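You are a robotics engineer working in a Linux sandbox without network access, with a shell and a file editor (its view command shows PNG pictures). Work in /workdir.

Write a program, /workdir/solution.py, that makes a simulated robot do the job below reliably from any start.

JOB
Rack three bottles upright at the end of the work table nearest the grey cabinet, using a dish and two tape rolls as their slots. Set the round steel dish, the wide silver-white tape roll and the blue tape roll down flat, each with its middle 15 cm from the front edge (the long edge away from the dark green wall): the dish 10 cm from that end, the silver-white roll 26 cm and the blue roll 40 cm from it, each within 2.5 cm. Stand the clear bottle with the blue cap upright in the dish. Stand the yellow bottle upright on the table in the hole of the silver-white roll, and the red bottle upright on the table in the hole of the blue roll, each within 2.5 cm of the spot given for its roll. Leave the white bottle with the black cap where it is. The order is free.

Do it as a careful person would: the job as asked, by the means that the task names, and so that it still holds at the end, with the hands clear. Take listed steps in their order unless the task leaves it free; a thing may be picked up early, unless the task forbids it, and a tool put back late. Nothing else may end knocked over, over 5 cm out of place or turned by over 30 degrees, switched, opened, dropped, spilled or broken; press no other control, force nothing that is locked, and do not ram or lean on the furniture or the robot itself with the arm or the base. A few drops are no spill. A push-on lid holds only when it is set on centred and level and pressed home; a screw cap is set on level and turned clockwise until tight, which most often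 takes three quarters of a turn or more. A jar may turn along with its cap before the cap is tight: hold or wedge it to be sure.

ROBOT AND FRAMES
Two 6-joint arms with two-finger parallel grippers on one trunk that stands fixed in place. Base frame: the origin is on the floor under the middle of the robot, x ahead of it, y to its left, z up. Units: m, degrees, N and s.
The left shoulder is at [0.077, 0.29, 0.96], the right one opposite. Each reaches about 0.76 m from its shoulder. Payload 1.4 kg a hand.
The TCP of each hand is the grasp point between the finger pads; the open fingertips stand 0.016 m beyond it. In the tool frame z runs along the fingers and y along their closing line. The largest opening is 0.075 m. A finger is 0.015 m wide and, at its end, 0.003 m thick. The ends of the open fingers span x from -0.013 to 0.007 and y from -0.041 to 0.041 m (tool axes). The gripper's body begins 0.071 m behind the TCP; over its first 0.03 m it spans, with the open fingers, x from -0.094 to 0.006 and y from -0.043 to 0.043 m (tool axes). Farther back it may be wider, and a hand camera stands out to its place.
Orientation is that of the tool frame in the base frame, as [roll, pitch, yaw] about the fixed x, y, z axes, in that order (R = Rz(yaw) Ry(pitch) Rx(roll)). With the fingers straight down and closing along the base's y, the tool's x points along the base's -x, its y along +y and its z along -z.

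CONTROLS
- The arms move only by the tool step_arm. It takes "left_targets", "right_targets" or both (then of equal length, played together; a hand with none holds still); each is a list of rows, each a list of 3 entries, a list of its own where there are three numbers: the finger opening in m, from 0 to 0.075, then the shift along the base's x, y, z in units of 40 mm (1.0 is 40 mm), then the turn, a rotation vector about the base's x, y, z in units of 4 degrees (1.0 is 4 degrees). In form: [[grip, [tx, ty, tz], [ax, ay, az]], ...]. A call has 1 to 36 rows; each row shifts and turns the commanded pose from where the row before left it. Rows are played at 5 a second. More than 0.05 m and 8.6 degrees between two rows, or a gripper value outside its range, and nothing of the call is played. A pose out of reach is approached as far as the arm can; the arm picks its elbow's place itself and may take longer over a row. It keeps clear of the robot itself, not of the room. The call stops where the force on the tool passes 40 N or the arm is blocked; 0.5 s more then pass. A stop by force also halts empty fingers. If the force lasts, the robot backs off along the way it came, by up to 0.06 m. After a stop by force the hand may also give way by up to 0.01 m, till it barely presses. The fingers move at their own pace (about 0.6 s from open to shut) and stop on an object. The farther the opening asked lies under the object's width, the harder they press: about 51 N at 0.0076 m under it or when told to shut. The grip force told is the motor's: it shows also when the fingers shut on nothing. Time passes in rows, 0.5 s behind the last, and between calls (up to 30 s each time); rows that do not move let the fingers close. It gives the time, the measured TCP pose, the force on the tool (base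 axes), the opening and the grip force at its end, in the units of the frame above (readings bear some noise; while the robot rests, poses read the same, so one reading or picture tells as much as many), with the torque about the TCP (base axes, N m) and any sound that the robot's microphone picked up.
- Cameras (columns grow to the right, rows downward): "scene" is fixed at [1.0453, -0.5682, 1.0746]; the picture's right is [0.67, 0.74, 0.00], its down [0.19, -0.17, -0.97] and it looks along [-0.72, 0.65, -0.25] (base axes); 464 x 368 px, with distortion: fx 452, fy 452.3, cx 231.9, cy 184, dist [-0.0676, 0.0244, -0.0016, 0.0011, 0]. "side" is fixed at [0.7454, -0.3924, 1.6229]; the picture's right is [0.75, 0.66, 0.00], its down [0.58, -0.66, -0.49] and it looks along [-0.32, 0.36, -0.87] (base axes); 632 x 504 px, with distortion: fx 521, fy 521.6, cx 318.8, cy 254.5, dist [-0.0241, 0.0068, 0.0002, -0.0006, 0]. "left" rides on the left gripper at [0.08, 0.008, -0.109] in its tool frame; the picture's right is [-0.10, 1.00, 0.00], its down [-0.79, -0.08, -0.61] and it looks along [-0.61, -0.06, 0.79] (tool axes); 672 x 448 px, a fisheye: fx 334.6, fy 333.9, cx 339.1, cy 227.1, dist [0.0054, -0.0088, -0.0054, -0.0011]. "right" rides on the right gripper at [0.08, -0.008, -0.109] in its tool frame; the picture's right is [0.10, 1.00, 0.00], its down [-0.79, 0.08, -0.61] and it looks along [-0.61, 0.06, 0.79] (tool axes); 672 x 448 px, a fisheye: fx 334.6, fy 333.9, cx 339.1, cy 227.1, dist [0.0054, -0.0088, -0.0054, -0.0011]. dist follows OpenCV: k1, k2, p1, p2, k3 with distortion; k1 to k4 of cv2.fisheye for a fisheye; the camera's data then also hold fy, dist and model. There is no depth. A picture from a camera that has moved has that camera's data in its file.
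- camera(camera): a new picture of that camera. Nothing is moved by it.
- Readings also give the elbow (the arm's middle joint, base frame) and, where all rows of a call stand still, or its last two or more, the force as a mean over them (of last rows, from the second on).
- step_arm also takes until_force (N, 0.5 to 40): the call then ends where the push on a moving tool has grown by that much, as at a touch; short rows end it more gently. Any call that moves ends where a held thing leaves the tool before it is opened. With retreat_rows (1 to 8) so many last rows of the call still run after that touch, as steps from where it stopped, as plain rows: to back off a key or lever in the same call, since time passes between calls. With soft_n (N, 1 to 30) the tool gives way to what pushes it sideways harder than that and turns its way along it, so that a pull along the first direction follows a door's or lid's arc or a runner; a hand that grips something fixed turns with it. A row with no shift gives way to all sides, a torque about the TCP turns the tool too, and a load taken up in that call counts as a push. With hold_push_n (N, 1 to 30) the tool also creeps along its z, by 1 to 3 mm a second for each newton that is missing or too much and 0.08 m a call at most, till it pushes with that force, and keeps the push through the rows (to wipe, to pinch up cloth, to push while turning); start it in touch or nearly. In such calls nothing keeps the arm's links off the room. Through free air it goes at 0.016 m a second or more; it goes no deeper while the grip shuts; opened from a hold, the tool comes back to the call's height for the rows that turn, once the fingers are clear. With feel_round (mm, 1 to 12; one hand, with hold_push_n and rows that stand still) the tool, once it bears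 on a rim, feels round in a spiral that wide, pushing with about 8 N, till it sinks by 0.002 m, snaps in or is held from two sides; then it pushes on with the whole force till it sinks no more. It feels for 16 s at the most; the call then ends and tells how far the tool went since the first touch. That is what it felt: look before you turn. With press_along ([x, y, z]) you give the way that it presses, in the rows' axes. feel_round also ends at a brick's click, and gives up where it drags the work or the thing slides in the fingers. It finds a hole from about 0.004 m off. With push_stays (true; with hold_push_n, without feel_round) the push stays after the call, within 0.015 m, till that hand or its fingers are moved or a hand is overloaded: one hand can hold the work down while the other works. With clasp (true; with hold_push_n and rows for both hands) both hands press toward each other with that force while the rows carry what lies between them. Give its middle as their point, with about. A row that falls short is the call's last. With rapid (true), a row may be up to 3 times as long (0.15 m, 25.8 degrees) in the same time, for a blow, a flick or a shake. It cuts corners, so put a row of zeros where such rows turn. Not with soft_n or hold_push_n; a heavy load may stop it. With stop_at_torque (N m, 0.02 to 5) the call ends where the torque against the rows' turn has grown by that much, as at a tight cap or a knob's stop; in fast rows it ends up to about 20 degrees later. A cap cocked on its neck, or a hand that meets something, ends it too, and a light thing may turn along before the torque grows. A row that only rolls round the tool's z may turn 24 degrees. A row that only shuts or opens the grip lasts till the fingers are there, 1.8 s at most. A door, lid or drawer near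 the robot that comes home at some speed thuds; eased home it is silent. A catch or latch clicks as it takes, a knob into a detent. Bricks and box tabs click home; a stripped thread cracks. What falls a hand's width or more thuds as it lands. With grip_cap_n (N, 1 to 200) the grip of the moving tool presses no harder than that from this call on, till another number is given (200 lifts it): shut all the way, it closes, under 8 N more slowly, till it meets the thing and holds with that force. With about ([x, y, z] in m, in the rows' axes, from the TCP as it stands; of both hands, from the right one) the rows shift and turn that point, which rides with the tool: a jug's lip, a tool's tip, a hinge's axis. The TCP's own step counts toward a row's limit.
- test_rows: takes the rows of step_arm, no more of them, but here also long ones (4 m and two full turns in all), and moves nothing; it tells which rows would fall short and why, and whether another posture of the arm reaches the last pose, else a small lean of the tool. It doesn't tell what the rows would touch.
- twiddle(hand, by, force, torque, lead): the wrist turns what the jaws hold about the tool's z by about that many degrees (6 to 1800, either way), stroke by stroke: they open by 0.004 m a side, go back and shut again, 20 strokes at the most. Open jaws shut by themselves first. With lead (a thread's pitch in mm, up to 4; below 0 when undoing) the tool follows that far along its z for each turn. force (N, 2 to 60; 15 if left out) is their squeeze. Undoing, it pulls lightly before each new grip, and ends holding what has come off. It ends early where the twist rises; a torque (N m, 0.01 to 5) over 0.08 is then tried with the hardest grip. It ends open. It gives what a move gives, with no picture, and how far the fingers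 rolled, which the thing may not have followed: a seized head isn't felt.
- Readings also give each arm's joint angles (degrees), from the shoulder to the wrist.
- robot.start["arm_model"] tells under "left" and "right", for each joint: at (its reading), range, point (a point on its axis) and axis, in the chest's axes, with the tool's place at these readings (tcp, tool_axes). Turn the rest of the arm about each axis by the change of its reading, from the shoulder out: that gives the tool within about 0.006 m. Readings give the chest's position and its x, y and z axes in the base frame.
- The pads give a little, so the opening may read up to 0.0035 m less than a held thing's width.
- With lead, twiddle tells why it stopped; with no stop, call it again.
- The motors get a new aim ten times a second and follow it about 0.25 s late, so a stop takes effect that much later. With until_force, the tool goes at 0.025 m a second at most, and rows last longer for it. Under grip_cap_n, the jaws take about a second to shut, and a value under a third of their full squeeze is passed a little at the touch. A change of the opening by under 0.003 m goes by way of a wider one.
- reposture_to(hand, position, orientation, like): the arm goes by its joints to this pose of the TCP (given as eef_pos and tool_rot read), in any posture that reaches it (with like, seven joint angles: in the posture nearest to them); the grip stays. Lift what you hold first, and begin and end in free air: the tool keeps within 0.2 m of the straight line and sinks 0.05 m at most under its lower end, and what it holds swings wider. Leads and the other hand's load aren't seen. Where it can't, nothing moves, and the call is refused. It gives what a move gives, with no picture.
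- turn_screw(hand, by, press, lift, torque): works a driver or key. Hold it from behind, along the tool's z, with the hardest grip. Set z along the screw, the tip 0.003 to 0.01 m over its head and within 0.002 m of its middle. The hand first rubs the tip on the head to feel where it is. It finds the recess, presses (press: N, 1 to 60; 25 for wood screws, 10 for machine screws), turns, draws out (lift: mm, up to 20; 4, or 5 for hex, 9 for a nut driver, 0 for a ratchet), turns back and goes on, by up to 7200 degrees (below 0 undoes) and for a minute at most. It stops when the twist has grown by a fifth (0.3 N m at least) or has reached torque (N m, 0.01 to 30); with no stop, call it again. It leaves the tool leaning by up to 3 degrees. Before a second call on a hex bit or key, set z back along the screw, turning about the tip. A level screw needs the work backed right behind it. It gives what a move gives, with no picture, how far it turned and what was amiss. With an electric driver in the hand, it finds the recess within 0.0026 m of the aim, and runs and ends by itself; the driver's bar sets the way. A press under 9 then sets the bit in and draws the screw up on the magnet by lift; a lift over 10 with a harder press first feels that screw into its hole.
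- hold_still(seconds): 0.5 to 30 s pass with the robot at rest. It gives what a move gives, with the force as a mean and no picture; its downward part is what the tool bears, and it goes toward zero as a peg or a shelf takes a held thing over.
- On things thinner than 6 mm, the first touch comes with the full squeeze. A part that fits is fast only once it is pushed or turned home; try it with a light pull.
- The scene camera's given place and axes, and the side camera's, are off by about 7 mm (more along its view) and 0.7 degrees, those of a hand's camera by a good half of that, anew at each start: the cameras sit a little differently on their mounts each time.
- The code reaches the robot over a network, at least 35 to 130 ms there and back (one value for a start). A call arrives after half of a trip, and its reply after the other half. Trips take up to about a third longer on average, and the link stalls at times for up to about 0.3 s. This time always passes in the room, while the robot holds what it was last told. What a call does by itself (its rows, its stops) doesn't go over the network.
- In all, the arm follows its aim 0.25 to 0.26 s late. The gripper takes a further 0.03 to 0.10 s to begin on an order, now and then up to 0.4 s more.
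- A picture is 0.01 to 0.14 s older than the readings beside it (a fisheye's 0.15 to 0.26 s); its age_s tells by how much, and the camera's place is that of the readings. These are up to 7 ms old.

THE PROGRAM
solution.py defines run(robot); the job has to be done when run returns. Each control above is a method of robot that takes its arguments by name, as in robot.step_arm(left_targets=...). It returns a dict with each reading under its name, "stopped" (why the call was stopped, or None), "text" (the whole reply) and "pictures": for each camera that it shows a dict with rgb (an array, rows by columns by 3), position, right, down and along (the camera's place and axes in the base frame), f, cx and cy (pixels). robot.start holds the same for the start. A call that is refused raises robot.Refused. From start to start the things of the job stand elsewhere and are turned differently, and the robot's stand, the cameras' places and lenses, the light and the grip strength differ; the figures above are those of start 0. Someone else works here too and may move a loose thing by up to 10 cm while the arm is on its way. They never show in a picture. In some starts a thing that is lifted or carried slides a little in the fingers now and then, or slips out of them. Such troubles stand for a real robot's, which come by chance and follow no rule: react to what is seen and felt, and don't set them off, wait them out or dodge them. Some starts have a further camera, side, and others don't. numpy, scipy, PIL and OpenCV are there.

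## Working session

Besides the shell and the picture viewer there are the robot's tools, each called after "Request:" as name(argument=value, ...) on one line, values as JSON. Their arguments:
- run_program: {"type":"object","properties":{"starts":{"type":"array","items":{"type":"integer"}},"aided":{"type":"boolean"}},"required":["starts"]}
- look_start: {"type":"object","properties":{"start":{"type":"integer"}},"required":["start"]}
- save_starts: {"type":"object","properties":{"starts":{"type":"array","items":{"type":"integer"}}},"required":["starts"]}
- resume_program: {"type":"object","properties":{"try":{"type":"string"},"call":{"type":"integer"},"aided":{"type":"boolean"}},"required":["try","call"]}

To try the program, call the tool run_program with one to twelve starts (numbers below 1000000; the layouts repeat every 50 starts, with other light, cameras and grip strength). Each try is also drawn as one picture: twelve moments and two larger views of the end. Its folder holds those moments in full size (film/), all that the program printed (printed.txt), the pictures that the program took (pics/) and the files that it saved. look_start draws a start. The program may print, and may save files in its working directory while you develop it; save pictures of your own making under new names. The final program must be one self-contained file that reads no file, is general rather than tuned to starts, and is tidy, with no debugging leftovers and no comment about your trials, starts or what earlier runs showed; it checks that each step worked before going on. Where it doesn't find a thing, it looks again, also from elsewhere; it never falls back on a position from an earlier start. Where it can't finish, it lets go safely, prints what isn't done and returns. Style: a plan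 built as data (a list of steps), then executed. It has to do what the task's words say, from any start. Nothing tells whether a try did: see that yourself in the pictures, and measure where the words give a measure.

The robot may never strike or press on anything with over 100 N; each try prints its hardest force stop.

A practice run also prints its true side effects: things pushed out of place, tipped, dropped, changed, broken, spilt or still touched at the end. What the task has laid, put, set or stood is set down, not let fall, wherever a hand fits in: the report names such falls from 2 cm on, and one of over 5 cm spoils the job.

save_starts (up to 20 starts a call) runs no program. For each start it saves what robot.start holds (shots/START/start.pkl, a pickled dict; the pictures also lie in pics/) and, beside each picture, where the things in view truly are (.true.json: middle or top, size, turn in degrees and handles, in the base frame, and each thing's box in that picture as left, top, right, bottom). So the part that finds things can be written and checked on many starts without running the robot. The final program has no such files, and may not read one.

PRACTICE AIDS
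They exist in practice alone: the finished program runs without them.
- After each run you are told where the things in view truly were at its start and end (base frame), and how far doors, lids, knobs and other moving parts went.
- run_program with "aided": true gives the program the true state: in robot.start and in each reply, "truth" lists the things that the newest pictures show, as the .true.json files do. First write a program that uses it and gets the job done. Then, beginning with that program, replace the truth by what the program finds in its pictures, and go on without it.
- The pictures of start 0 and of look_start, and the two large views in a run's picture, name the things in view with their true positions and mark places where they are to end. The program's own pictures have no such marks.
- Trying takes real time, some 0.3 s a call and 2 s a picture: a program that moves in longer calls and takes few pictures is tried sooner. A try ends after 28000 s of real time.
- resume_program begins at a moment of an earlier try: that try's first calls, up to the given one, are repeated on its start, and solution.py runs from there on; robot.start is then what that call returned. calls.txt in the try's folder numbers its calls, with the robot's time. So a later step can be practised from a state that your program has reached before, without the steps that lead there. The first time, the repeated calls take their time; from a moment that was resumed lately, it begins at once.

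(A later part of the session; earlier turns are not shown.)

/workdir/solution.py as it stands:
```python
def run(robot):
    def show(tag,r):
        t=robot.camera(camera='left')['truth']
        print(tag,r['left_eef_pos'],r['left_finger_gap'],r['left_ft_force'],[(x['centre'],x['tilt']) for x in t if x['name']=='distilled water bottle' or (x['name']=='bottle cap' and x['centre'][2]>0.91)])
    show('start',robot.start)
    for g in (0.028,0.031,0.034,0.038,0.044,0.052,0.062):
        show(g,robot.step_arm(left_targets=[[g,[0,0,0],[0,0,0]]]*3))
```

```bash
cd /workdir && ls -la . src dev && wc -l src/* && cat dev/build.sh && cat src/a_head.py src/b_arm.py
```

```text
.:
total 36
drwxr-xr-x  8 agent agent 4096 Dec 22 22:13 .
drwxr-xr-x 22 root  root  4096 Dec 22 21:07 ..
drwxr-xr-x  2 agent agent 4096 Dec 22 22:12 dev
drwxr-xr-x  2 agent agent 4096 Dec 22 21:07 pics
drwxr-xr-x 20 agent agent 4096 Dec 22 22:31 runs
drwxr-xr-x 38 agent agent 4096 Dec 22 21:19 shots
-rw-r--r--  1 agent agent  447 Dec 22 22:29 solution.py
drwxr-xr-x  2 agent agent 4096 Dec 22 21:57 src
drwxr-xr-x  3 agent agent 4096 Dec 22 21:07 start0

dev:
total 136
drwxr-xr-x 2 agent agent  4096 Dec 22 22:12 .
drwxr-xr-x 8 agent agent  4096 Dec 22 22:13 ..
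-rwxr-xr-x 1 agent agent   233 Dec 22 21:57 build.sh
-rw-r--r-- 1 agent agent   787 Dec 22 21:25 cam0.py
-rw-r--r-- 1 agent agent   397 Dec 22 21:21 common.py
-rw-r--r-- 1 agent agent  9882 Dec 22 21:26 core.py
-rw-r--r-- 1 agent agent  1220 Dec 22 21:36 dbg.py
-rw-r--r-- 1 agent agent  2227 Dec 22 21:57 fake.py
-rw-r--r-- 1 agent agent   706 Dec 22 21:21 mont.py
-rw-r--r-- 1 agent agent  5738 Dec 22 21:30 mounts.pkl
-rw-r--r-- 1 agent agent  1100 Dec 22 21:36 p1.py
-rw-r--r-- 1 agent agent   842 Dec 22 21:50 p2.py
-rw-r--r-- 1 agent agent 38315 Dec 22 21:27 poses.pkl
-rw-r--r-- 1 agent agent  4186 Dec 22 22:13 rec.py
-rw-r--r-- 1 agent agent   514 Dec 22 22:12 show.py
-rw-r--r-- 1 agent agent   803 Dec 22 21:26 t1.py
-rw-r--r-- 1 agent agent   948 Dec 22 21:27 t2.py
-rw-r--r-- 1 agent agent   912 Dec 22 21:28 t3.py
-rw-r--r-- 1 agent agent  2429 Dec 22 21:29 t4.py
-rw-r--r-- 1 agent agent  1007 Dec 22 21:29 t5.py
-rw-r--r-- 1 agent agent  1990 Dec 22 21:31 t6.py

src:
total 80
drwxr-xr-x 2 agent agent  4096 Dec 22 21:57 .
drwxr-xr-x 8 agent agent  4096 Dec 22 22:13 ..
-rw-r--r-- 1 agent agent 11511 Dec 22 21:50 a_head.py
-rw-r--r-- 1 agent agent  4274 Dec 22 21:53 b_arm.py
-rw-r--r-- 1 agent agent 28488 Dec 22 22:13 c_see.py
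-rw-r--r-- 1 agent agent  8961 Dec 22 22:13 d_plan.py
-rw-r--r-- 1 agent agent 12085 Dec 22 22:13 e_do.py
  250 src/a_head.py
   82 src/b_arm.py
  530 src/c_see.py
  192 src/d_plan.py
  263 src/e_do.py
 1317 total
#!/bin/bash
cd /workdir
cat src/a_head.py src/b_arm.py src/c_see.py src/d_plan.py src/e_do.py > solution.py
[ "$1" = final ] || cat dev/rec.py >> solution.py
python3 -m py_compile solution.py && rm -rf __pycache__; wc -l solution.py
"""Rack three bottles in a dish and two tape rolls at the cabinet end of the work table.

Seeing:   outlines of the things, the table and the fingers are fitted to every picture; one
          Kalman filter holds their places together with the errors of cameras and joints.
Planning: the job is a list of Steps (thing, hand, spot), ordered for reach and clearance.
Doing:    every stage of a step is checked by eye or by feel; after a surprise the hand is
          made safe, the table is surveyed and the rest of the list is planned again.
"""
import itertools
from collections import namedtuple
from functools import cache

import cv2
import numpy as np
from numpy.linalg import inv, norm
from scipy.spatial.transform import Rotation

DEG = np.pi / 180
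X, Y, Z = np.eye(3)
FINGERS_DOWN = np.diag([-1.0, 1.0, -1.0])
HANDS = ("left", "right")
WIDE_OPEN = 0.075

TABLE_HEIGHT = 0.76
TABLE_BOARD = 0.03
FROM_FRONT = 0.15
FROM_END = {"dish": 0.10, "silver roll": 0.26, "blue roll": 0.40}
SLOT_OF = {"clear bottle": "dish", "yellow bottle": "silver roll", "red bottle": "blue roll"}
JOB = (*FROM_END, *SLOT_OF)


class Upset(Exception):
    """Something is not as the running step expects it."""


# ---------------------------------------------------------------- geometry

def unit(v):
    return v / (norm(v, axis=-1, keepdims=True) + 1e-12)


def ramp(value, zero, one):
    return np.clip((value - zero) / (one - zero), 0, 1)


def xyz(x, y, z):
    return np.stack(np.broadcast_arrays(x, y, z), -1).astype(float)


def turn(vector):
    """Rotation matrices of rotation vectors."""
    vector = np.array(vector, float)
    return Rotation.from_rotvec(vector.reshape(-1, 3)).as_matrix().reshape(vector.shape + (3,))


def turn_between(a, b):
    """Rotation vectors, in base axes, that take poses a to poses b."""
    return Rotation.from_matrix(b[..., :3, :3] @ np.swapaxes(a[..., :3, :3], -1, -2)).as_rotvec()


def frame(axes, origin):
    axes, origin = np.asarray(axes, float), np.asarray(origin, float)
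    pose = np.zeros(np.broadcast_shapes(axes.shape[:-2], origin.shape[:-1]) + (4, 4))
    pose[..., :3, :3], pose[..., :3, 3], pose[..., 3, 3] = axes, origin, 1
    return pose


def shift(vector):
    return frame(np.eye(3), vector)


def swing(vector, pivot):
    """The motion that turns by a rotation vector about a point."""
    return frame(turn(vector), pivot) @ shift(-np.asarray(pivot))


def frame_of_axes(axes, origin):
    return frame(Rotation.from_matrix(np.transpose(axes)).as_matrix(), origin)


def rotate(pose, vectors):
    return vectors @ np.swapaxes(pose[..., :3, :3], -1, -2)


def carry(pose, points):
    return rotate(pose, points) + pose[..., None, :3, 3]


def local(pose, point):
    """A point in the frames of poses."""
    return np.einsum("...ji,...j->...i", pose[..., :3, :3], point - pose[..., :3, 3])


def apart(a, b):
    """Level distance between the origins of two poses."""
    return norm(a[..., :2, 3] - b[..., :2, 3], axis=-1)


def circle(count):
    angle = np.arange(count) * 2 * np.pi / count
    return xyz(np.cos(angle), np.sin(angle), 0)


def along_line(corners, spacing):
    """Points on a polyline and its direction at each."""
    points, directions = [], []
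    for a, b in zip(np.array(corners, float), np.array(corners, float)[1:]):
        count = max(2, int(norm(b - a) / spacing))
        points += [a + (b - a) * (k + 0.5) / count for k in range(count)]
        directions += [unit(b - a)] * count
    return np.array(points), np.array(directions)


# ---------------------------------------------------------------- what the things look like

GREY, DARK, BLUE, YELLOW, RED = range(5)
SPACING = 0.005


class Shape:
    """A solid of revolution that stands on its origin.

    profile: (radius, height) up its outside; rings: radii of further edges on its top;
    paint: (radius, height, rise of the normal in degrees, colour) of bands on its surface;
    hole, floor: radius and height of the hollow that takes a bottle.
    """

    def __init__(self, profile, paint, rings=(), hole=0.0, floor=0.0):
        self.profile = np.array(profile)
        self.radius, self.height = self.profile.max(0)
        self.hole, self.floor = hole, floor
        steps = np.diff(self.profile, axis=0)
        normals = np.vstack([[0, -1], unit(steps[:, ::-1] * [1, -1]), [0, 1]])
        corners = [(r, z, a, b) for (r, z), a, b in zip(profile, normals, normals[1:]) if b[1] > a[1]]
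        corners += [(r, self.height, normals[-1], normals[-1]) for r in rings]
        self.rim, self.rim_way, self.below, self.above = np.swapaxes(
            [(r * e + z * Z, np.cross(Z, e), a[0] * e + a[1] * Z, b[0] * e + b[1] * Z)
             for r, z, a, b in corners for e in circle(max(20, int(2 * np.pi * r / SPACING)))], 0, 1)
        self.flank = np.array(
            [(*point, *way, side) for a, b in zip(profile, profile[1:]) if b[1] - a[1] > SPACING
             for point, way in zip(*along_line([a, b], SPACING)) for side in (-1, 1)]).T
        self.spots = np.array([r * e + z * Z for r, z, _, _ in paint for e in circle(20)])
        self.facing = np.array([np.cos(a * DEG) * e + np.sin(a * DEG) * Z
                                for _, _, a, _ in paint for e in circle(20)])
        self.colours = np.repeat([band[3] for band in paint], 20)
        self.shell = np.array([self.radius_at(z) * e + z * Z for e in circle(20 if hole else 8)
                               for z in np.linspace(0, self.height, 2 if hole else 5)])

    def radius_at(self, height):
        return np.interp(height, self.profile[:, 1], self.profile[:, 0])

    def outline(self, eye):
        """Edge points, their directions and whether they show, for eyes in the shape's frame."""
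        sight = eye[..., None, :] - self.rim
        below, above = (sight * self.below).sum(-1) > 0, (sight * self.above).sum(-1) > 0
        rim_shows = np.where(self.rim[:, 2] >= self.height, below | above, below ^ above)
        r, z, dr, dz, side = self.flank
        cosine = (r + dr / dz * (eye[..., 2:] - z)) / (np.hypot(eye[..., :1], eye[..., 1:2]) + 1e-9)
        angle = np.arctan2(eye[..., 1:2], eye[..., :1]) + side * np.arccos(cosine.clip(-1, 1))
        c, s = np.cos(angle), np.sin(angle)
        return (np.concatenate([self.rim + 0 * sight, xyz(r * c, r * s, z)], -2),
                np.concatenate([self.rim_way + 0 * sight, xyz(dr * c, dr * s, dz)], -2),
                np.concatenate([rim_shows, abs(cosine) < 1], -1))

    def spots_show(self, eye):
        return (unit(eye[..., None, :] - self.spots) * self.facing).sum(-1) > 0.25

    def hides(self, points, eye, margin):
        """Whether the shape, grown by margin, lies between the eye and each point."""
        sight = eye - points
        nearest = ((self.height / 2 * Z - points) * sight).sum(-1) / (sight * sight).sum(-1)
        miss = norm(points + nearest.clip(0, 1)[..., None] * sight - self.height / 2 * Z, axis=-1)
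        hidden = miss < np.hypot(self.radius, self.height / 2) + 0.005
        points, sight = points[hidden], sight[hidden]
        levels = np.linspace(self.profile[0, 1], self.height + max(margin, 0), 20)
        part = (levels - points[:, 2:]) / (sight[:, 2:] + 1e-9)
        reach = np.hypot(points[:, :1] + part * sight[:, :1], points[:, 1:2] + part * sight[:, 1:2])
        inside = (reach < self.radius_at(levels) + margin) & (reach >= self.hole - margin) & (part > 0.01)
        hidden[hidden] = inside.any(-1)
        return hidden

    def distance(self, points):
        """Rough distance of points from the shape, below zero inside it."""
        r, z = np.hypot(points[..., 0], points[..., 1]), points[..., 2]
        if self.hole:
            blocks = [(np.maximum(r - self.radius, self.hole - r), z - self.height)]
        else:
            blocks = [(r - radius, np.maximum(z - top, -z)) for radius, top in self.profile[[3, 4, -1]]]
        return np.min([np.where((a > 0) & (b > 0), np.hypot(a, b), np.maximum(a, b)) for a, b in blocks], 0)


def small_bottle(colour):
    profile = [(0.019, 0), (0.022, 0.003), (0.022, 0.094), (0.0212, 0.099), (0.018, 0.105),
               (0.012, 0.111), (0.012, 0.131)]
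    paint = [(0.022, 0.012, 0, colour), (0.022, 0.083, 0, colour), (0.022, 0.091, 0, colour),
             (0.0195, 0.102, 30, colour), (0.012, 0.122, 0, DARK)]
    return Shape(profile, paint)


SHAPES = {
    "blue roll": Shape([(0.0562, 0), (0.0562, 0.0247)], rings=(0.038, 0.041), hole=0.038,
                       paint=[(0.046, 0.0247, 90, BLUE), (0.052, 0.0247, 90, BLUE), (0.0562, 0.014, 0, BLUE)]),
    "yellow bottle": small_bottle(YELLOW),
    "red bottle": small_bottle(RED),
    "clear bottle": Shape([(0.0285, 0), (0.032, 0.004), (0.032, 0.108), (0.0302, 0.116), (0.0222, 0.132),
                           (0.0132, 0.148), (0.015, 0.152), (0.015, 0.171)],
                          paint=[(0.032, 0.04, 0, GREY), (0.032, 0.08, 0, GREY), (0.026, 0.124, 28, GREY),
                                 (0.015, 0.163, 0, BLUE), (0.009, 0.171, 90, BLUE)]),
    "white bottle": small_bottle(GREY),
    "silver roll": Shape([(0.0577, 0), (0.0577, 0.048)], rings=(0.0378,), hole=0.038,
                         paint=[(0.046, 0.048, 90, GREY), (0.053, 0.048, 90, GREY)]),
    "dish": Shape([(0.0635, 0.011), (0.0752, 0.041)], hole=0.064, floor=0.014,
                  paint=[(0.035, 0.041, 90, GREY), (0.06, 0.041, 90, GREY)]),
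}

# Edges of the table in its own frame: origin at the corner, x across it, y off the cabinet end.
FRONT_EDGE = along_line([(0, -0.01, -0.001), (0, -1.0, -0.001)], 0.01)
FRONT_UNDERSIDE = along_line([(0, -0.01, -TABLE_BOARD), (0, -1.0, -TABLE_BOARD)], 0.01)
END_EDGE = along_line([(0.01, 0, -0.001), (0.7, 0, -0.001)], 0.008)

# A finger in the tool frame, y counted from its pad: the edges that its camera sees, and its hull.
FINGER_EDGES = (
    [(0.007, 0.0036, 0.0084), (0.007, 0.0072, -0.012), (0.007, 0.0138, -0.0283),
     (0.007, 0.0211, -0.0456), (0.007, 0.0239, -0.0537)],
    [(-0.0147, 0.0007, 0.0074), (-0.0202, 0.0007, 0.0002), (-0.0396, 0.0007, -0.0303)],
    [(0.0067, 0.0008, 0.0149), (0.0067, 0.0014, 0.0149), (0.0067, 0.002, 0.0149)])
FINGER_HULL = np.array(
    [(0.007, 0, 0.016), (0.007, 0.003, 0.016), (-0.011, 0, 0.016), (-0.011, 0.003, 0.016),
     (0.007, 0.025, -0.054), (-0.058, 0, -0.054), (0.007, 0, -0.072), (0.007, 0.027, -0.072)])
PALM_HULL = np.array(list(itertools.product((-0.094, 0.008), (-0.05, 0.05), (-0.06, -0.13))))


def beside_pad(points, gap, side):
    return (np.array(points) + gap / 2 * Y) * [1, side, 1]


def gripper_balls(gap):
    """Balls (x, y, z, radius in the tool frame) that cover fingers, palm, camera and wrist."""
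    finger = np.array(
        [(0.003, 0.001, 0.012, 0.004), (-0.008, 0.001, 0.012, 0.004), (0.002, 0.002, -0.001, 0.005),
         (-0.015, 0.002, -0.001, 0.005), (0, 0.004, -0.016, 0.007), (-0.022, 0.004, -0.016, 0.007),
         (-0.002, 0.008, -0.032, 0.01), (-0.03, 0.008, -0.032, 0.01), (-0.004, 0.013, -0.048, 0.012)]
        + [(x, 0.013, -0.06, 0.014) for x in (-0.004, -0.024, -0.044, -0.064, -0.084)])
    rest = [(x, y, -0.072, 0.016) for x in (-0.008, -0.044, -0.08) for y in (-0.036, -0.012, 0.012, 0.036)]
    rest += [(0.088, 0, -0.12, 0.024), (0.055, 0, -0.12, 0.012), (0.03, 0, -0.12, 0.012),
             (0.005, 0, -0.12, 0.012), (-0.048, 0, -0.11, 0.04), (-0.044, 0, -0.19, 0.075)]
    fingers = [np.c_[beside_pad(finger[:, :3], gap, side), finger[:, 3]] for side in (-1, 1)]
    return np.vstack(fingers + [rest])


# ---------------------------------------------------------------- arms

class Arm:
    """Kinematics and latest readings of one arm."""

    MARGIN = np.array([4, 4, 16, 3, 4, 5]) * DEG

    def __init__(self, hand, start):
        model, real = start["arm_model"][hand], [0, 1, 3, 4, 5, 6]
        chest = np.array(start["chest position"])
        self.hand = hand
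        self.zero = np.radians(model["at"])[real]
        self.low, self.high = np.radians(model["range"])[real].T
        self.points = np.array(model["point"])[real] + chest
        self.axes = unit(np.array(model["axis"])[real])
        self.home = frame_of_axes(model["tool_axes"], model["tcp"] + chest)

        # Restate the chain pointing ahead, with the three wrist axes square to each other.
        square = np.array([0, 20, 80, 80, 90, 0]) * DEG
        links = self.links(square)
        self.points = carry(links, self.points[:, None])[:, 0]
        self.axes = rotate(links, self.axes[:, None])[:, 0]
        self.home, self.zero = links[-1] @ self.home, square
        self.wrist = self.points[5] + self.axes[5] * (self.axes[5] @ (self.points[4] - self.points[5]))
        self.low[2] = self.solve(frame(FINGERS_DOWN, 2 * X))[2]    # the stretched elbow
        self.bias = np.zeros(6)    # true joint angles less their readings
        self.grip = WIDE_OPEN
        self.read(start)

    def read(self, reply):
        axes = Rotation.from_euler("xyz", reply[self.hand + "_tool_rot"], degrees=True).as_matrix()
        self.joints = self.solve(frame(axes, reply[self.hand + "_eef_pos"]))
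        self.gap = reply[self.hand + "_finger_gap"]

    def links(self, joints):
        """The motion of each link from where it is at the zero posture."""
        motions = swing((joints - self.zero)[..., None] * self.axes, self.points)
        return np.array(list(itertools.accumulate(np.moveaxis(motions, -3, 0), np.matmul)))

    def tool(self, joints):
        return self.links(joints)[-1] @ self.home

    def solve(self, tool):
        """Joint angles for tool poses; the elbow ends stretched where a pose is too far."""
        def in_plane(point):
            return point[0] - self.points[0, 0] + 1j * point[2]

        wrist = carry(tool, local(self.home, self.wrist)[None])[..., 0, :] - self.points[0] * [1, 1, 0]
        heading = np.arctan2(wrist[..., 1], wrist[..., 0])
        basis = np.array([self.axes[3], self.axes[4], np.cross(self.axes[3], self.axes[4])])
        m = basis @ turn(-heading[..., None] * Z) @ tool[..., :3, :3] @ self.home[:3, :3].T @ basis.T
        pitch = np.arctan2(-m[..., 1, 2], m[..., 2, 2])
        sideways = np.arcsin(m[..., 0, 2].clip(-1, 1))
        roll = np.arctan2(-m[..., 0, 1], m[..., 0, 0]) * np.sign(basis[2] @ self.axes[5])
        shoulder, elbow, cuff = map(in_plane, self.points[1:4])
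        upper, fore = elbow - shoulder, cuff - elbow
        span = (np.hypot(wrist[..., 0], wrist[..., 1]) + 1j * wrist[..., 2] - shoulder
                - (in_plane(self.wrist) - cuff) * np.exp(-1j * pitch))
        cosine = (abs(span) ** 2 - abs(upper) ** 2 - abs(fore) ** 2) / (2 * abs(upper * fore))
        bend = np.angle(fore / upper) + np.arccos(np.clip(cosine, -1, 1))
        lean = np.angle((upper + fore * np.exp(-1j * bend)) / span)
        return self.zero + np.stack(
            [heading * np.sign(self.axes[0, 2]), lean, bend, pitch - lean - bend, sideways, roll], -1)

    def slack(self, joints):
        """The least angle that any joint has left before its margin."""
        joints = joints - self.bias
        return (np.minimum(joints - self.low, self.high - joints) - self.MARGIN).min(-1)

    def reach(self, tool):
        """Joint angles for tool poses, leaned outward about the grasp point as far as the arm needs."""
        outward = unit(np.cross(tool[..., :3, 3] - self.points[0], Z))
        low, high = self.low + self.bias + self.MARGIN / 2, self.high + self.bias - self.MARGIN / 2
        for _ in range(16):
            joints = self.solve(tool)
            lean = np.maximum(0.5 * (joints[..., 3] - high[3]), low[2] - joints[..., 2]).clip(0, 8 * DEG)
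            if lean.max() < 0.1 * DEG:
                break
            tool = swing(lean[..., None] * outward, tool[..., :3, 3]) @ tool
        return joints
```

```bash
cd /workdir && cat src/c_see.py
```

```text
# ---------------------------------------------------------------- pictures

class View:
    """One picture: its lens, and maps of its edges and colours."""

    WAYS = 12

    def __init__(self, camera, picture):
        self.camera, self.lens = camera, picture
        rgb = cv2.GaussianBlur(np.asarray(picture["rgb"], np.float32), (0, 0), 0.8)
        self.covered = np.zeros(rgb.shape[:2], np.uint8)
        lab = cv2.cvtColor(rgb / 255, cv2.COLOR_RGB2Lab)
        self.du = cv2.Sobel(lab, cv2.CV_32F, 1, 0, scale=1 / 8)
        self.dv = cv2.Sobel(lab, cv2.CV_32F, 0, 1, scale=1 / 8)
        uu, vv, uv = (cv2.GaussianBlur(np.einsum("ijk,ijk->ij", a, b), (0, 0), 1.2)
                      for a, b in ((self.du, self.du), (self.dv, self.dv), (self.du, self.dv)))
        contrast = np.hypot(uu - vv, 2 * uv) + 1e-6
        strength = contrast / (contrast + 4) * (contrast / (uu + vv + 1e-5)) ** 2
        self.edges = []
        for angle in np.arange(self.WAYS, dtype=np.float32) * 2 * np.pi / self.WAYS:
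            agree = np.maximum(0, (np.cos(angle) * (uu - vv) + np.sin(angle) * 2 * uv) / contrast)
            self.edges.append(strength * agree * agree * agree)
        self.spread = {}

        red, green, blue = np.moveaxis(np.log(rgb + 8), -1, 0)
        a, b = red - green, green - blue
        self.warmth = a + b
        self.paint = np.stack([
            ramp(np.hypot(a - 0.12, b - 0.1), 0.45, 0.3) * ramp(lab[..., 0], 14, 22),
            ramp(lab[..., 0], 42, 28),
            ramp(a + 2 * b, -0.1, -0.3),
            ramp(b - 2 * a, -0.2, 0.1) * ramp(b, 0.4, 0.65),
            ramp(a - 0.6 * b, 0.4, 0.55)], -1)

    def pixels(self, points):
        """Where points, given in the camera's frame, are in the picture."""
        lens, k = self.lens, self.lens.get("dist", np.zeros(5))
        x, y, z = np.moveaxis(points, -1, 0)
        if lens.get("model") == "fisheye":
            r = np.hypot(x, y) + 1e-12
            angle = np.minimum(np.arctan2(r, z), 1.45)
            s = angle * angle
            scale = angle * (1 + s * (k[0] + s * (k[1] + s * (k[2] + s * k[3])))) / r
            u, v = x * scale, y * scale
        else:
            z = np.maximum(z, 0.5 * np.hypot(x, y) + 1e-6)
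            x, y = x / z, y / z
            s = x * x + y * y
            scale = 1 + s * (k[0] + s * (k[1] + s * k[4]))
            u = x * scale + 2 * k[2] * x * y + k[3] * (s + 2 * x * x)
            v = y * scale + 2 * k[3] * x * y + k[2] * (s + 2 * y * y)
        return np.stack([lens["f"] * u + lens["cx"], lens.get("fy", lens["f"]) * v + lens["cy"]], -1)

    def strokes(self, points, directions):
        """Pixels of edge points and the normals of the edges there."""
        at = self.pixels(points)
        way = unit(self.pixels(points + 1e-4 * directions) - at)
        return at, way[..., ::-1] * [1, -1]

    def index(self, at):
        rows, columns = self.covered.shape
        at = np.rint(at).astype(int)
        return at[..., 1].clip(0, rows - 1), at[..., 0].clip(0, columns - 1)

    def cover(self, hulls, margin):
        """Mask the picture's border and these convex bodies, given in the camera's frame."""
        mask = np.zeros_like(self.covered)
        part = np.linspace(0, 1, 5)[:, None, None, None]
        for hull in hulls:
            points = (hull[:, None] * part + hull * (1 - part)).reshape(-1, 3)
            points = points[points[:, 2] > 0.005]
            if len(points) > 2:
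                cv2.fillConvexPoly(mask, cv2.convexHull(np.rint(self.pixels(points)).astype(np.int32)), 1)
        mask = cv2.dilate(mask, np.ones((2 * margin + 1,) * 2, np.uint8))
        mask[:3] = mask[-3:] = mask[:, :3] = mask[:, -3:] = 1
        if self.lens.get("model") == "fisheye":
            v, u = np.indices(mask.shape)
            mask[np.hypot(u - self.lens["cx"], v - self.lens["cy"]) > 0.99 * self.lens["f"]] = 1
        self.covered = mask

    def open_at(self, at):
        return self.covered[self.index(at)] == 0

    def painted(self, at, colours):
        return self.paint[(*self.index(at), colours)]

    def edge_near(self, at, normals, radius):
        """How clear an edge with this normal lies within radius pixels, from 0 to 1."""
        if radius not in self.spread:
            disc = cv2.getStructuringElement(cv2.MORPH_ELLIPSE, (2 * radius + 1,) * 2)
            self.spread[radius] = np.array(
                [cv2.GaussianBlur(cv2.dilate(e, disc), (0, 0), 0.3 + radius / 2) for e in self.edges])
        way = np.rint(np.arctan2(normals[..., 1], normals[..., 0]) * self.WAYS / np.pi).astype(int)
        return self.spread[radius][(way % self.WAYS, *self.index(at))]

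    def snap(self, at, normals, reach):
        """Distance along each normal to the likeliest edge, and how clear that edge is."""
        steps = np.arange(-int(5 * reach + 4), int(5 * reach + 4) + 1) / 2
        probe = (at[:, None] + steps[:, None] * normals[:, None]).astype(np.float32)
        du, dv = (cv2.remap(d, probe, None, cv2.INTER_LINEAR) for d in (self.du, self.dv))
        nu, nv = normals.T[..., None, None]
        across, along = ((du * nu + dv * nv) ** 2).sum(-1), ((du * nv - dv * nu) ** 2).sum(-1)
        slope = cv2.GaussianBlur(np.sqrt(across), (5, 1), 1.0)
        before, here, after = slope[:, :-2], slope[:, 1:-1], slope[:, 2:]
        clear = (across / (across + 2) * (across / (across + along + 1e-9)) ** 4)[:, 1:-1]
        clear = clear * (here > before) * (here >= after)
        offset = steps[1:-1] + ((before - after) / np.minimum(before - 2 * here + after, -1e-6)).clip(-1, 1) / 4
        best = np.arange(len(at)), (clear * np.sqrt(here) * np.exp(-(offset / (reach + 0.5)) ** 2 / 2)).argmax(1)
        return offset[best], clear[best]


def camera_pose(picture):
    return frame_of_axes([picture["right"], picture["down"], picture["along"]], picture["position"])


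def mean_where(values, chosen):
    return (values * chosen).sum(-1) / np.maximum(chosen.sum(-1), 1)


# ---------------------------------------------------------------- where everything is

Sighting = namedtuple("Sighting", "share match")    # part of the outline in view; how well it fits


class Scene:
    """Places of the things, the table and the cameras, and the errors of the joint readings.

    The filter's state is a small motion (shift, turn) of each body in the frame that it is fixed
    in, and for each arm a lasting offset and a passing play of its six joints.
    """

    OFFSET = np.array([0.6, 0.6, 0.6, 2.6, 2.2, 2.4]) * DEG
    PLAY = np.array([0.2, 0.25, 0.3, 0.7, 0.6, 0.5]) * DEG
    FOUND, DOUBTED, GONE = 0.5, 0.45, 0.2

    def __init__(self, arms, pictures):
        self.arms = arms
        self.random = np.random.default_rng(0)
        names = ["table", *SHAPES, *pictures, *itertools.product(HANDS, ("offset", "play"))]
        self.part = {name: slice(6 * k, 6 * k + 6) for k, name in enumerate(names)}
        self.size = 6 * len(names)
        self.covariance = np.zeros((self.size, self.size))
        self.pose, self.holder, self.error, self.mount = {}, {}, {}, {}
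        self.missing, self.sightings, self.calibrated = set(SHAPES), {}, set()
        for camera, picture in pictures.items():
            if camera in HANDS:
                self.mount[camera] = inv(arms[camera].tool(arms[camera].joints)) @ camera_pose(picture)
                self.put(camera, self.mount[camera], np.diag([0.0045] * 3 + [0.3 * DEG] * 3), camera)
                for kind, spread in (("offset", self.OFFSET), ("play", self.PLAY)):
                    self.error[camera, kind] = np.zeros(6)
                    self.loosen((camera, kind), np.diag(spread))
            else:
                self.put(camera, camera_pose(picture), np.diag([0.006] * 3 + [0.5 * DEG] * 3))

    # -- state

    def loosen(self, name, spread, keep=1.0):
        part = self.part[name]
        self.covariance[part] *= keep
        self.covariance[:, part] *= keep
        self.covariance[part, part] += spread @ spread.T

    def put(self, name, pose, spread, holder=None):
        self.pose[name], self.holder[name] = pose, holder
        self.loosen(name, spread, keep=0.0)
        self.missing.discard(name)

    def lay(self, name, pose, spread):
        lying = pose[2, 2] < 0.5
        self.put(name, pose, np.diag([spread, spread, 0, 0, 0, 8 * DEG * lying]))

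    def sway(self, name, slide, tilt):
        """Spread of a held thing that may slide along the pads and tilt about the grasp point."""
        spread = np.diag([slide, 0.3 * slide, slide, 0.7 * tilt, tilt, 0.7 * tilt])
        spread[:3, 3:] = np.cross(spread[3:, 3:], self.pose[name][:3, 3]).T
        return spread

    def take(self, name, hand):
        self.put(name, inv(self.tool(hand)) @ self.pose[name], np.zeros((6, 6)), hand)
        self.loosen(name, self.sway(name, 0.004, 4 * DEG) + np.diag([0, 0.003, 0, 0, 0, 0]))

    def release(self, name):
        self.lay(name, self.standing(name, self.place(name)[:2, 3]), 0.006)

    def lose(self, name):
        self.release(name)
        self.missing.add(name)

    def load(self, hand):
        return next((name for name in SHAPES if self.holder.get(name) == hand), None)

    def known(self):
        return [name for name in SHAPES if name not in self.missing]

    def layout(self):
        """Poses of the things on the table, as last seen."""
        return {name: self.pose[name] for name in SHAPES if name in self.pose and not self.holder[name]}

    def standing(self, name, spots):
        """Upright poses of a thing at these spots, on the table or on the floor of the dish."""
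        height = TABLE_HEIGHT
        if not SHAPES[name].hole and "dish" in self.layout():
            height = height + SHAPES["dish"].floor * (norm(spots - self.pose["dish"][:2, 3], axis=-1) < 0.05)
        return shift(xyz(spots[..., 0], spots[..., 1], height))

    def joint_error(self, hand, change=None):
        keys = (hand, "offset"), (hand, "play")
        return sum(self.error[key] + (0 if change is None else change[self.part[key]]) for key in keys)

    def tool(self, hand, change=None):
        """Where the tool truly is."""
        return self.arms[hand].tool(self.arms[hand].joints + self.joint_error(hand, change))

    def changed(self, name, change):
        if change is None:
            return self.pose[name]
        motion = change[self.part[name]]
        return frame(turn(motion[3:]) @ self.pose[name][:3, :3], self.pose[name][:3, 3] + motion[:3])

    def place(self, name, change=None):
        """A body's pose in the base frame."""
        pose = self.changed(name, change)
        return self.tool(self.holder[name], change) @ pose if self.holder[name] else pose

    def commit(self, change, covariance):
        self.pose = {name: self.changed(name, change) for name in self.pose}
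        self.error = {key: value + change[self.part[key]] for key, value in self.error.items()}
        self.covariance = covariance
        for hand, arm in self.arms.items():
            arm.bias = self.joint_error(hand)

    def twists(self, name, hand, change):
        """How a body, or a bare hand, moves (velocity at the origin, turn) with each number of the state."""
        twists, axes = np.zeros((self.size, 6)), np.eye(3)
        if hand:
            arm = self.arms[hand]
            links = arm.links(arm.joints + self.joint_error(hand, change))
            hinges, ways = carry(links, arm.points[:, None])[:, 0], rotate(links, arm.axes[:, None])[:, 0]
            twists[self.part[hand, "offset"]] = twists[self.part[hand, "play"]] = np.c_[np.cross(hinges, ways), ways]
            axes = (links[-1] @ arm.home)[:3, :3].T
        if name in self.pose:
            origin = self.place(name, change)[:3, 3]
            twists[self.part[name]] = np.block([[axes, 0 * axes], [np.cross(origin, axes), axes]])
        return twists

    # -- what a picture should show

    def cover_robot(self, view):
        to_camera, hulls = inv(self.place(view.camera)), []
        cube = np.array(list(itertools.product((-1, 1), repeat=3)))
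        for hand, arm in self.arms.items():
            tool = self.tool(hand)
            parts = [beside_pad(FINGER_HULL, arm.gap, side) for side in (-1, 1)] + [PALM_HULL]
            if hand != view.camera:
                parts = [(part[:, None] + 0.008 * cube[::3]).reshape(-1, 3) for part in parts[:2]]
                parts += [cube * [0.06, 0.075, 0.025] + [-0.044, 0, -0.068],
                          cube * [0.07, 0.025, 0.02] + [0.04, 0, -0.12]]
                joints = carry(arm.links(arm.joints), arm.points[:, None])[:, 0]
                spine = np.vstack([joints[1:], carry(tool, np.array([[-0.044, 0, -0.11]]))])
                hulls += [np.vstack([a + 0.04 * cube, b + 0.04 * cube]) for a, b in zip(spine, spine[1:])]
            hulls += [carry(tool, part) for part in parts]
        view.cover([carry(to_camera, hull) for hull in hulls], 4)

    def unhidden(self, name, points, eye, places):
        """Whether points of a body are clear of the things at these places, itself included."""
        clear = np.ones(points.shape[:-1], bool)
        for other, pose in places.items():
            margin = -0.001 if other == name else 0.002
            clear &= ~SHAPES[other].hides(carry(inv(pose), points), local(pose, eye), margin)
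        return clear

    def drawing(self, view, name, change):
        """A body's edge points and directions and its paint spots and colours, in the camera's frame.

        Only what no thing hides is given; last comes the number of edge points before that choice.
        """
        camera = self.place(view.camera, change)
        eye, spots, colours = camera[:3, 3], np.zeros((0, 3)), np.zeros(0, int)
        places = {other: self.place(other, change) for other in self.known()}
        if name in SHAPES:
            shape, pose = SHAPES[name], places[name]
            points, directions, shows = shape.outline(local(pose, eye))
            lines = [(points[shows], directions[shows])]
            shows = shape.spots_show(local(pose, eye))
            spots, colours = shape.spots[shows], shape.colours[shows]
        elif name == "table":
            pose = self.place(name, change)
            lines = [FRONT_EDGE, END_EDGE] + [FRONT_UNDERSIDE] * int(local(pose, eye)[0] < 0)
        else:
            pose, places = self.tool(view.camera, change), {}
            lines = [along_line(beside_pad(edge, self.arms[view.camera].gap, side), 0.003)
                     for edge in FINGER_EDGES for side in (-1, 1)]
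        points, directions = map(np.vstack, zip(*lines))
        edge_clear, spot_clear = (self.unhidden(name, carry(pose, p), eye, places) for p in (points, spots))
        seen = inv(camera) @ pose
        return (carry(seen, points[edge_clear]), rotate(seen, directions[edge_clear]),
                carry(seen, spots[spot_clear]), colours[spot_clear], len(points))

    def flow(self, view, name, points, change):
        """How the pixels of a body's points move with the state: an array [point, 2, state]."""
        camera = self.place(view.camera, change)
        twists = (self.twists(name, self.holder.get(name, view.camera), change)
                  - self.twists(view.camera, self.holder[view.camera], change))
        slopes = (view.pixels(points[:, None] + 1e-5 * camera[:3, :3]) - view.pixels(points)[:, None]) / 1e-5
        slopes = np.swapaxes(slopes, 1, 2)
        return np.concatenate([slopes, np.cross(carry(camera, points)[:, None], slopes)], -1) @ twists.T

    # -- fitting

    def rough_fit(self, view, names, change, rounds):
        """Try random states within the filter's doubt and keep the one that suits the picture best."""
        values, vectors = np.linalg.eigh(self.covariance)
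        root = vectors * np.sqrt(values.clip(0))
        for scale, radius in rounds:
            trials = scale * self.random.standard_normal((1500, self.size)) @ root.T
            trials[0] = 0
            score = np.zeros(len(trials))
            for name in names:
                points, directions, spots, colours, _ = self.drawing(view, name, change)
                points, directions, spots, colours = points[::2], directions[::2], spots[::2], colours[::2]
                at, normals = view.strokes(points, directions)
                at = at + np.moveaxis(self.flow(view, name, points, change) @ trials.T, -1, 0)
                score += ((view.edge_near(at, normals, radius) - 0.4) * view.open_at(at)).sum(-1)
                at = view.pixels(spots) + np.moveaxis(self.flow(view, name, spots, change) @ trials.T, -1, 0)
                score += ((view.painted(at, colours) - 0.5) * view.open_at(at)).sum(-1)
            change = change + trials[score.argmax()]
        return change

    def fine_fit(self, view, names, change, reaches=(4, 3, 2, 1.5, 1, 1)):
        """Pull the outlines onto the picture's edges; gives the change of state and its covariance."""
        covariance = self.covariance
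        for reach in reaches:
            rows = []
            for name in names:
                points, directions = self.drawing(view, name, change)[:2]
                at, normals = view.strokes(points, directions)
                free = view.open_at(at)
                if free.any():
                    offset, clear = view.snap(at[free], normals[free], reach)
                    slopes = np.einsum("pi,pis->ps", normals[free], self.flow(view, name, points[free], change))
                    spacing = SPACING * view.lens["f"] / norm(points[free], axis=1)
                    rows.append((slopes, offset, clear * np.minimum(spacing / 20, 0.3)))
            if not rows:
                return 0 * change, self.covariance
            slopes, offset, trust = map(np.concatenate, zip(*rows))
            wanted = offset + slopes @ change
            for _ in range(3):
                weight = trust / reach ** 2 / (1 + ((wanted - slopes @ change) / reach) ** 2) ** 2
                information = slopes.T @ (slopes * weight[:, None])
                covariance = np.linalg.solve(np.eye(self.size) + self.covariance @ information, self.covariance)
                change = covariance @ (slopes.T @ (weight * wanted))
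        return change, (covariance + covariance.T) / 2

    def judge(self, view, name, change):
        points, directions, spots, colours, count = self.drawing(view, name, change)
        at, normals = view.strokes(points, directions)
        free = view.open_at(at)
        if free.sum() < 12:
            return Sighting(0.0, 0.0)
        offset, clear = view.snap(at[free], normals[free], 1)
        allowed = 0.9 + 0.0004 * view.lens["f"] / norm(points[free], axis=1)
        match = ((abs(offset) < allowed) & (clear > 0.3)).mean()
        at = view.pixels(spots)
        return Sighting(free.sum() / count, match * self.paint_match(view, at, colours, view.open_at(at), 1.0))

    @staticmethod
    def paint_match(view, at, colours, shows, benefit):
        """How well the worst of a thing's colours shows; one out of sight counts as benefit."""
        painted, worst = view.painted(at, colours), 1.0
        for colour in set(colours):
            chosen = shows & (colours == colour)
            share = ((painted * chosen).sum(-1) + 2 * benefit) / (chosen.sum(-1) + 2)
            worst = np.minimum(worst, ramp(share, -0.6 if colour == DARK else 0.05, 0.65))
        return worst

    # -- finding

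    def likeness(self, view, name, poses, change, radius):
        """How much the picture looks like the thing at each of these poses."""
        shape, camera = SHAPES[name], self.place(view.camera, change)
        eye, seen = camera[:3, 3], inv(camera) @ poses
        at = view.pixels(carry(seen, shape.spots))
        shows = shape.spots_show(local(poses, eye)) & view.open_at(at)
        if radius is None:
            return self.paint_match(view, at, shape.colours, shows, 0.2)
        others = {other: self.place(other, change) for other in self.known() if other != name}
        shows &= self.unhidden(name, carry(poses, shape.spots), eye, others)
        paint = self.paint_match(view, at, shape.colours, shows, 0.2)
        points, directions, faces = (part[:, ::2] for part in shape.outline(local(poses, eye)))
        at, normals = view.strokes(carry(seen, points)[faces], rotate(seen, directions)[faces])
        clear = view.open_at(at) & self.unhidden(name, carry(poses, points)[faces], eye, others)
        edges = np.zeros(faces.shape)
        edges[faces] = np.where(clear, view.edge_near(at, normals, radius), 0.3)
        return paint * mean_where(edges, faces)

    def search(self, view, name, change):
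        """The upright pose on the table at which the picture looks most like the thing."""
        step = 0.008
        spots = np.stack(np.meshgrid(np.arange(0.2, 0.8, step), np.arange(-0.65, 0.65, step)), -1).reshape(-1, 2)
        poses = self.standing(name, spots)
        if "table" in self.pose:
            across, off_end, _ = local(self.pose["table"], poses[:, :3, 3]).T
            poses = poses[(across > 0) & (across < 0.4) & (off_end < 0)]
        paint = self.likeness(view, name, poses, change, None)
        poses = poses[np.argsort(-paint)[:min(3000, (paint > 0.35).sum())]]
        if not len(poses):
            return None
        nudges = np.array(list(itertools.product((-1, -0.5, 0, 0.5, 1), repeat=2)))
        for radius, keep in zip((8, 3) if view.camera in HANDS else (3, 1), (12, 3)):
            best = poses[np.argsort(-self.likeness(view, name, poses, change, radius))[:keep]]
            step /= 2
            poses = self.standing(name, (best[:, None, :2, 3] + step * nudges).reshape(-1, 2))
        return poses[self.likeness(view, name, poses, change, 1).argmax()]

    def try_at(self, view, name, pose, change, needed):
        """Believe the thing to be at this pose if the picture bears that out."""
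        before = dict(self.pose), dict(self.holder), set(self.missing), self.covariance
        self.covariance = 0 * self.covariance
        self.lay(name, pose, 0.01)
        change = change.copy()
        change[self.part[name]] = 0
        self.covariance = before[3].copy()
        self.lay(name, pose, 0.03)
        sighting = self.judge(view, name, change)
        if sighting.match > 0.2:
            names = [other for other in self.known() if other == name or self.sightings[other].match > self.GONE]
            fitted = self.fine_fit(view, names + ["table"] * ("table" in self.pose), change, (2, 1.5, 1))[0]
            sighting = self.judge(view, name, fitted)
            if sighting.share > 0.4 and sighting.match > needed:
                self.sightings[name] = sighting
                return fitted
        self.pose, self.holder, self.missing, self.covariance = before
        return None

    def find_table(self, view, change):
        """Look outward from the things for the two lines where the table's wood ends."""
        to_camera = inv(self.place(view.camera, change))
        spots = np.array([self.place(name, change)[:3, 3] for name in self.known()])
        start = xyz(spots[:, 0].min(), spots[:, 1].max(), TABLE_HEIGHT)
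        at = view.pixels(carry(to_camera, start + xyz(*np.meshgrid(np.linspace(0, 0.2, 9), np.linspace(-0.3, 0.1, 15)), 0)))
        wood = np.median(view.warmth[view.index(at)])
        corner = start
        for outward, lengthwise, span, far in ((Y, X, (0.0, 0.3), 0.5), (-X, Y, (-0.6, -0.02), 0.2)):
            distances = np.arange(0.01, far, 0.002)
            lines = corner + distances[:, None, None] * outward + np.linspace(*span, 50)[:, None] * lengthwise
            at, normals = view.strokes(carry(to_camera, lines), rotate(to_camera, lengthwise))
            within, beyond = (view.pixels(carry(to_camera, lines + d * outward)) for d in (-0.012, 0.02))
            shows = view.open_at(at) & view.open_at(within) & view.open_at(beyond)
            within, beyond = view.warmth[view.index(within)], view.warmth[view.index(beyond)]
            votes = view.edge_near(at, normals, 3) * ramp(within - beyond, 0, 0.2) * ramp(within / wood, 0.5, 0.8)
            score = mean_where(votes, shows) * (shows.sum(-1) >= 15)
            if score.max() < 0.3:
                return
            first = np.argmax(score > 0.7 * score.max())
            corner = corner + distances[first + score[first:first + 6].argmax()] * outward
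        self.put("table", shift(corner), np.diag([0.02, 0.02, 0, 0, 0, 1.5 * DEG]))

    def calibrate(self, view):
        """Find how a hand's camera sits on its mount from the outline of the fingers."""
        view.cover([], 0)
        change = self.rough_fit(view, ["fingers"], np.zeros(self.size), ((1.3, 8), (0.6, 3), (0.25, 3)))
        change, covariance = self.fine_fit(view, ["fingers"], change)
        if self.judge(view, "fingers", change).match > 0.7:
            self.commit(change, covariance)
            self.calibrated.add(view.camera)

    def observe(self, camera, picture):
        """Take in one picture; afterwards sightings tells what it showed of each thing."""
        view = View(camera, picture)
        self.sightings = {name: Sighting(0.0, 0.0) for name in (*SHAPES, "table")}
        rounds = ((1.0, 8), (0.5, 3), (0.25, 3))
        if camera in HANDS:
            arm = self.arms[camera]
            arm.joints = arm.solve(camera_pose(picture) @ inv(self.mount[camera]))
            self.error[camera, "play"] *= 0.6
            arm.bias = self.joint_error(camera)
            self.loosen((camera, "play"), 0.8 * np.diag(self.PLAY), keep=0.6)
            if camera not in self.calibrated:
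                self.calibrate(view)
                rounds = ((1.6, 8), (1.0, 8), (0.5, 8), (0.25, 3), (0.12, 3))
        self.cover_robot(view)
        load = self.load(camera)
        resting = [name for name in self.known() if not self.holder[name]]
        for name in resting:
            self.loosen(name, np.diag([0.001, 0.001, 0, 0, 0, 0]))

        names = resting + ["table"] * ("table" in self.pose)
        change = self.best_fit(view, names, names, np.zeros(self.size), rounds)
        if load:
            self.loosen(load, self.sway(load, 0.004, 3 * DEG))
            whole, self.covariance = self.covariance, np.zeros_like(self.covariance)
            self.covariance[self.part[load], self.part[load]] = whole[self.part[load], self.part[load]]
            change[self.part[load]] = self.best_fit(view, [load], [load], 0 * change, ((2.0, 8), *rounds))[self.part[load]]
            self.covariance = whole
        for name in names + [load] * bool(load):
            self.sightings[name] = self.judge(view, name, change)

        anchored = camera not in HANDS or not names or any(self.sightings[n].match > self.FOUND for n in names)
        for name in list(SHAPES) * (2 if self.missing else 1) if anchored else ():
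            share, match = self.sightings[name]
            if name in self.missing or (name in resting and share > 0.2 and match < self.DOUBTED):
                pose = self.search(view, name, change)
                fitted = None if pose is None else self.try_at(view, name, pose, change, max(self.FOUND, match + 0.15))
                if fitted is not None:
                    change = fitted
                elif share > 0.5 and match < self.GONE:
                    self.missing.add(name)
        if "table" not in self.pose and camera in HANDS and anchored and len(self.known()) > 2:
            self.find_table(view, change)

        names = [name for name in self.known() if self.sightings[name].match > self.GONE]
        names += ["table"] * ("table" in self.pose)
        change, covariance = self.fine_fit(view, names, change, (3, 2, 1.5, 1, 1))
        for name in names:
            self.sightings[name] = self.judge(view, name, change)
        if any(sighting.match > self.FOUND for sighting in self.sightings.values()):
            self.commit(change, covariance)

    def best_fit(self, view, names, judged, change, rounds):
        """Fit from the present belief and, unless that is plainly right, from a rough search too."""
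        def merit(state):
            sightings = [self.judge(view, name, state) for name in judged]
            return sum(s.share * s.match for s in sightings) / max(sum(s.share for s in sightings), 1e-6)

        fits = [self.fine_fit(view, names, change)[0]]
        if names and merit(fits[0]) < 0.75:
            fits.append(self.fine_fit(view, names, self.rough_fit(view, names, change, rounds))[0])
        return max(fits, key=merit)
```

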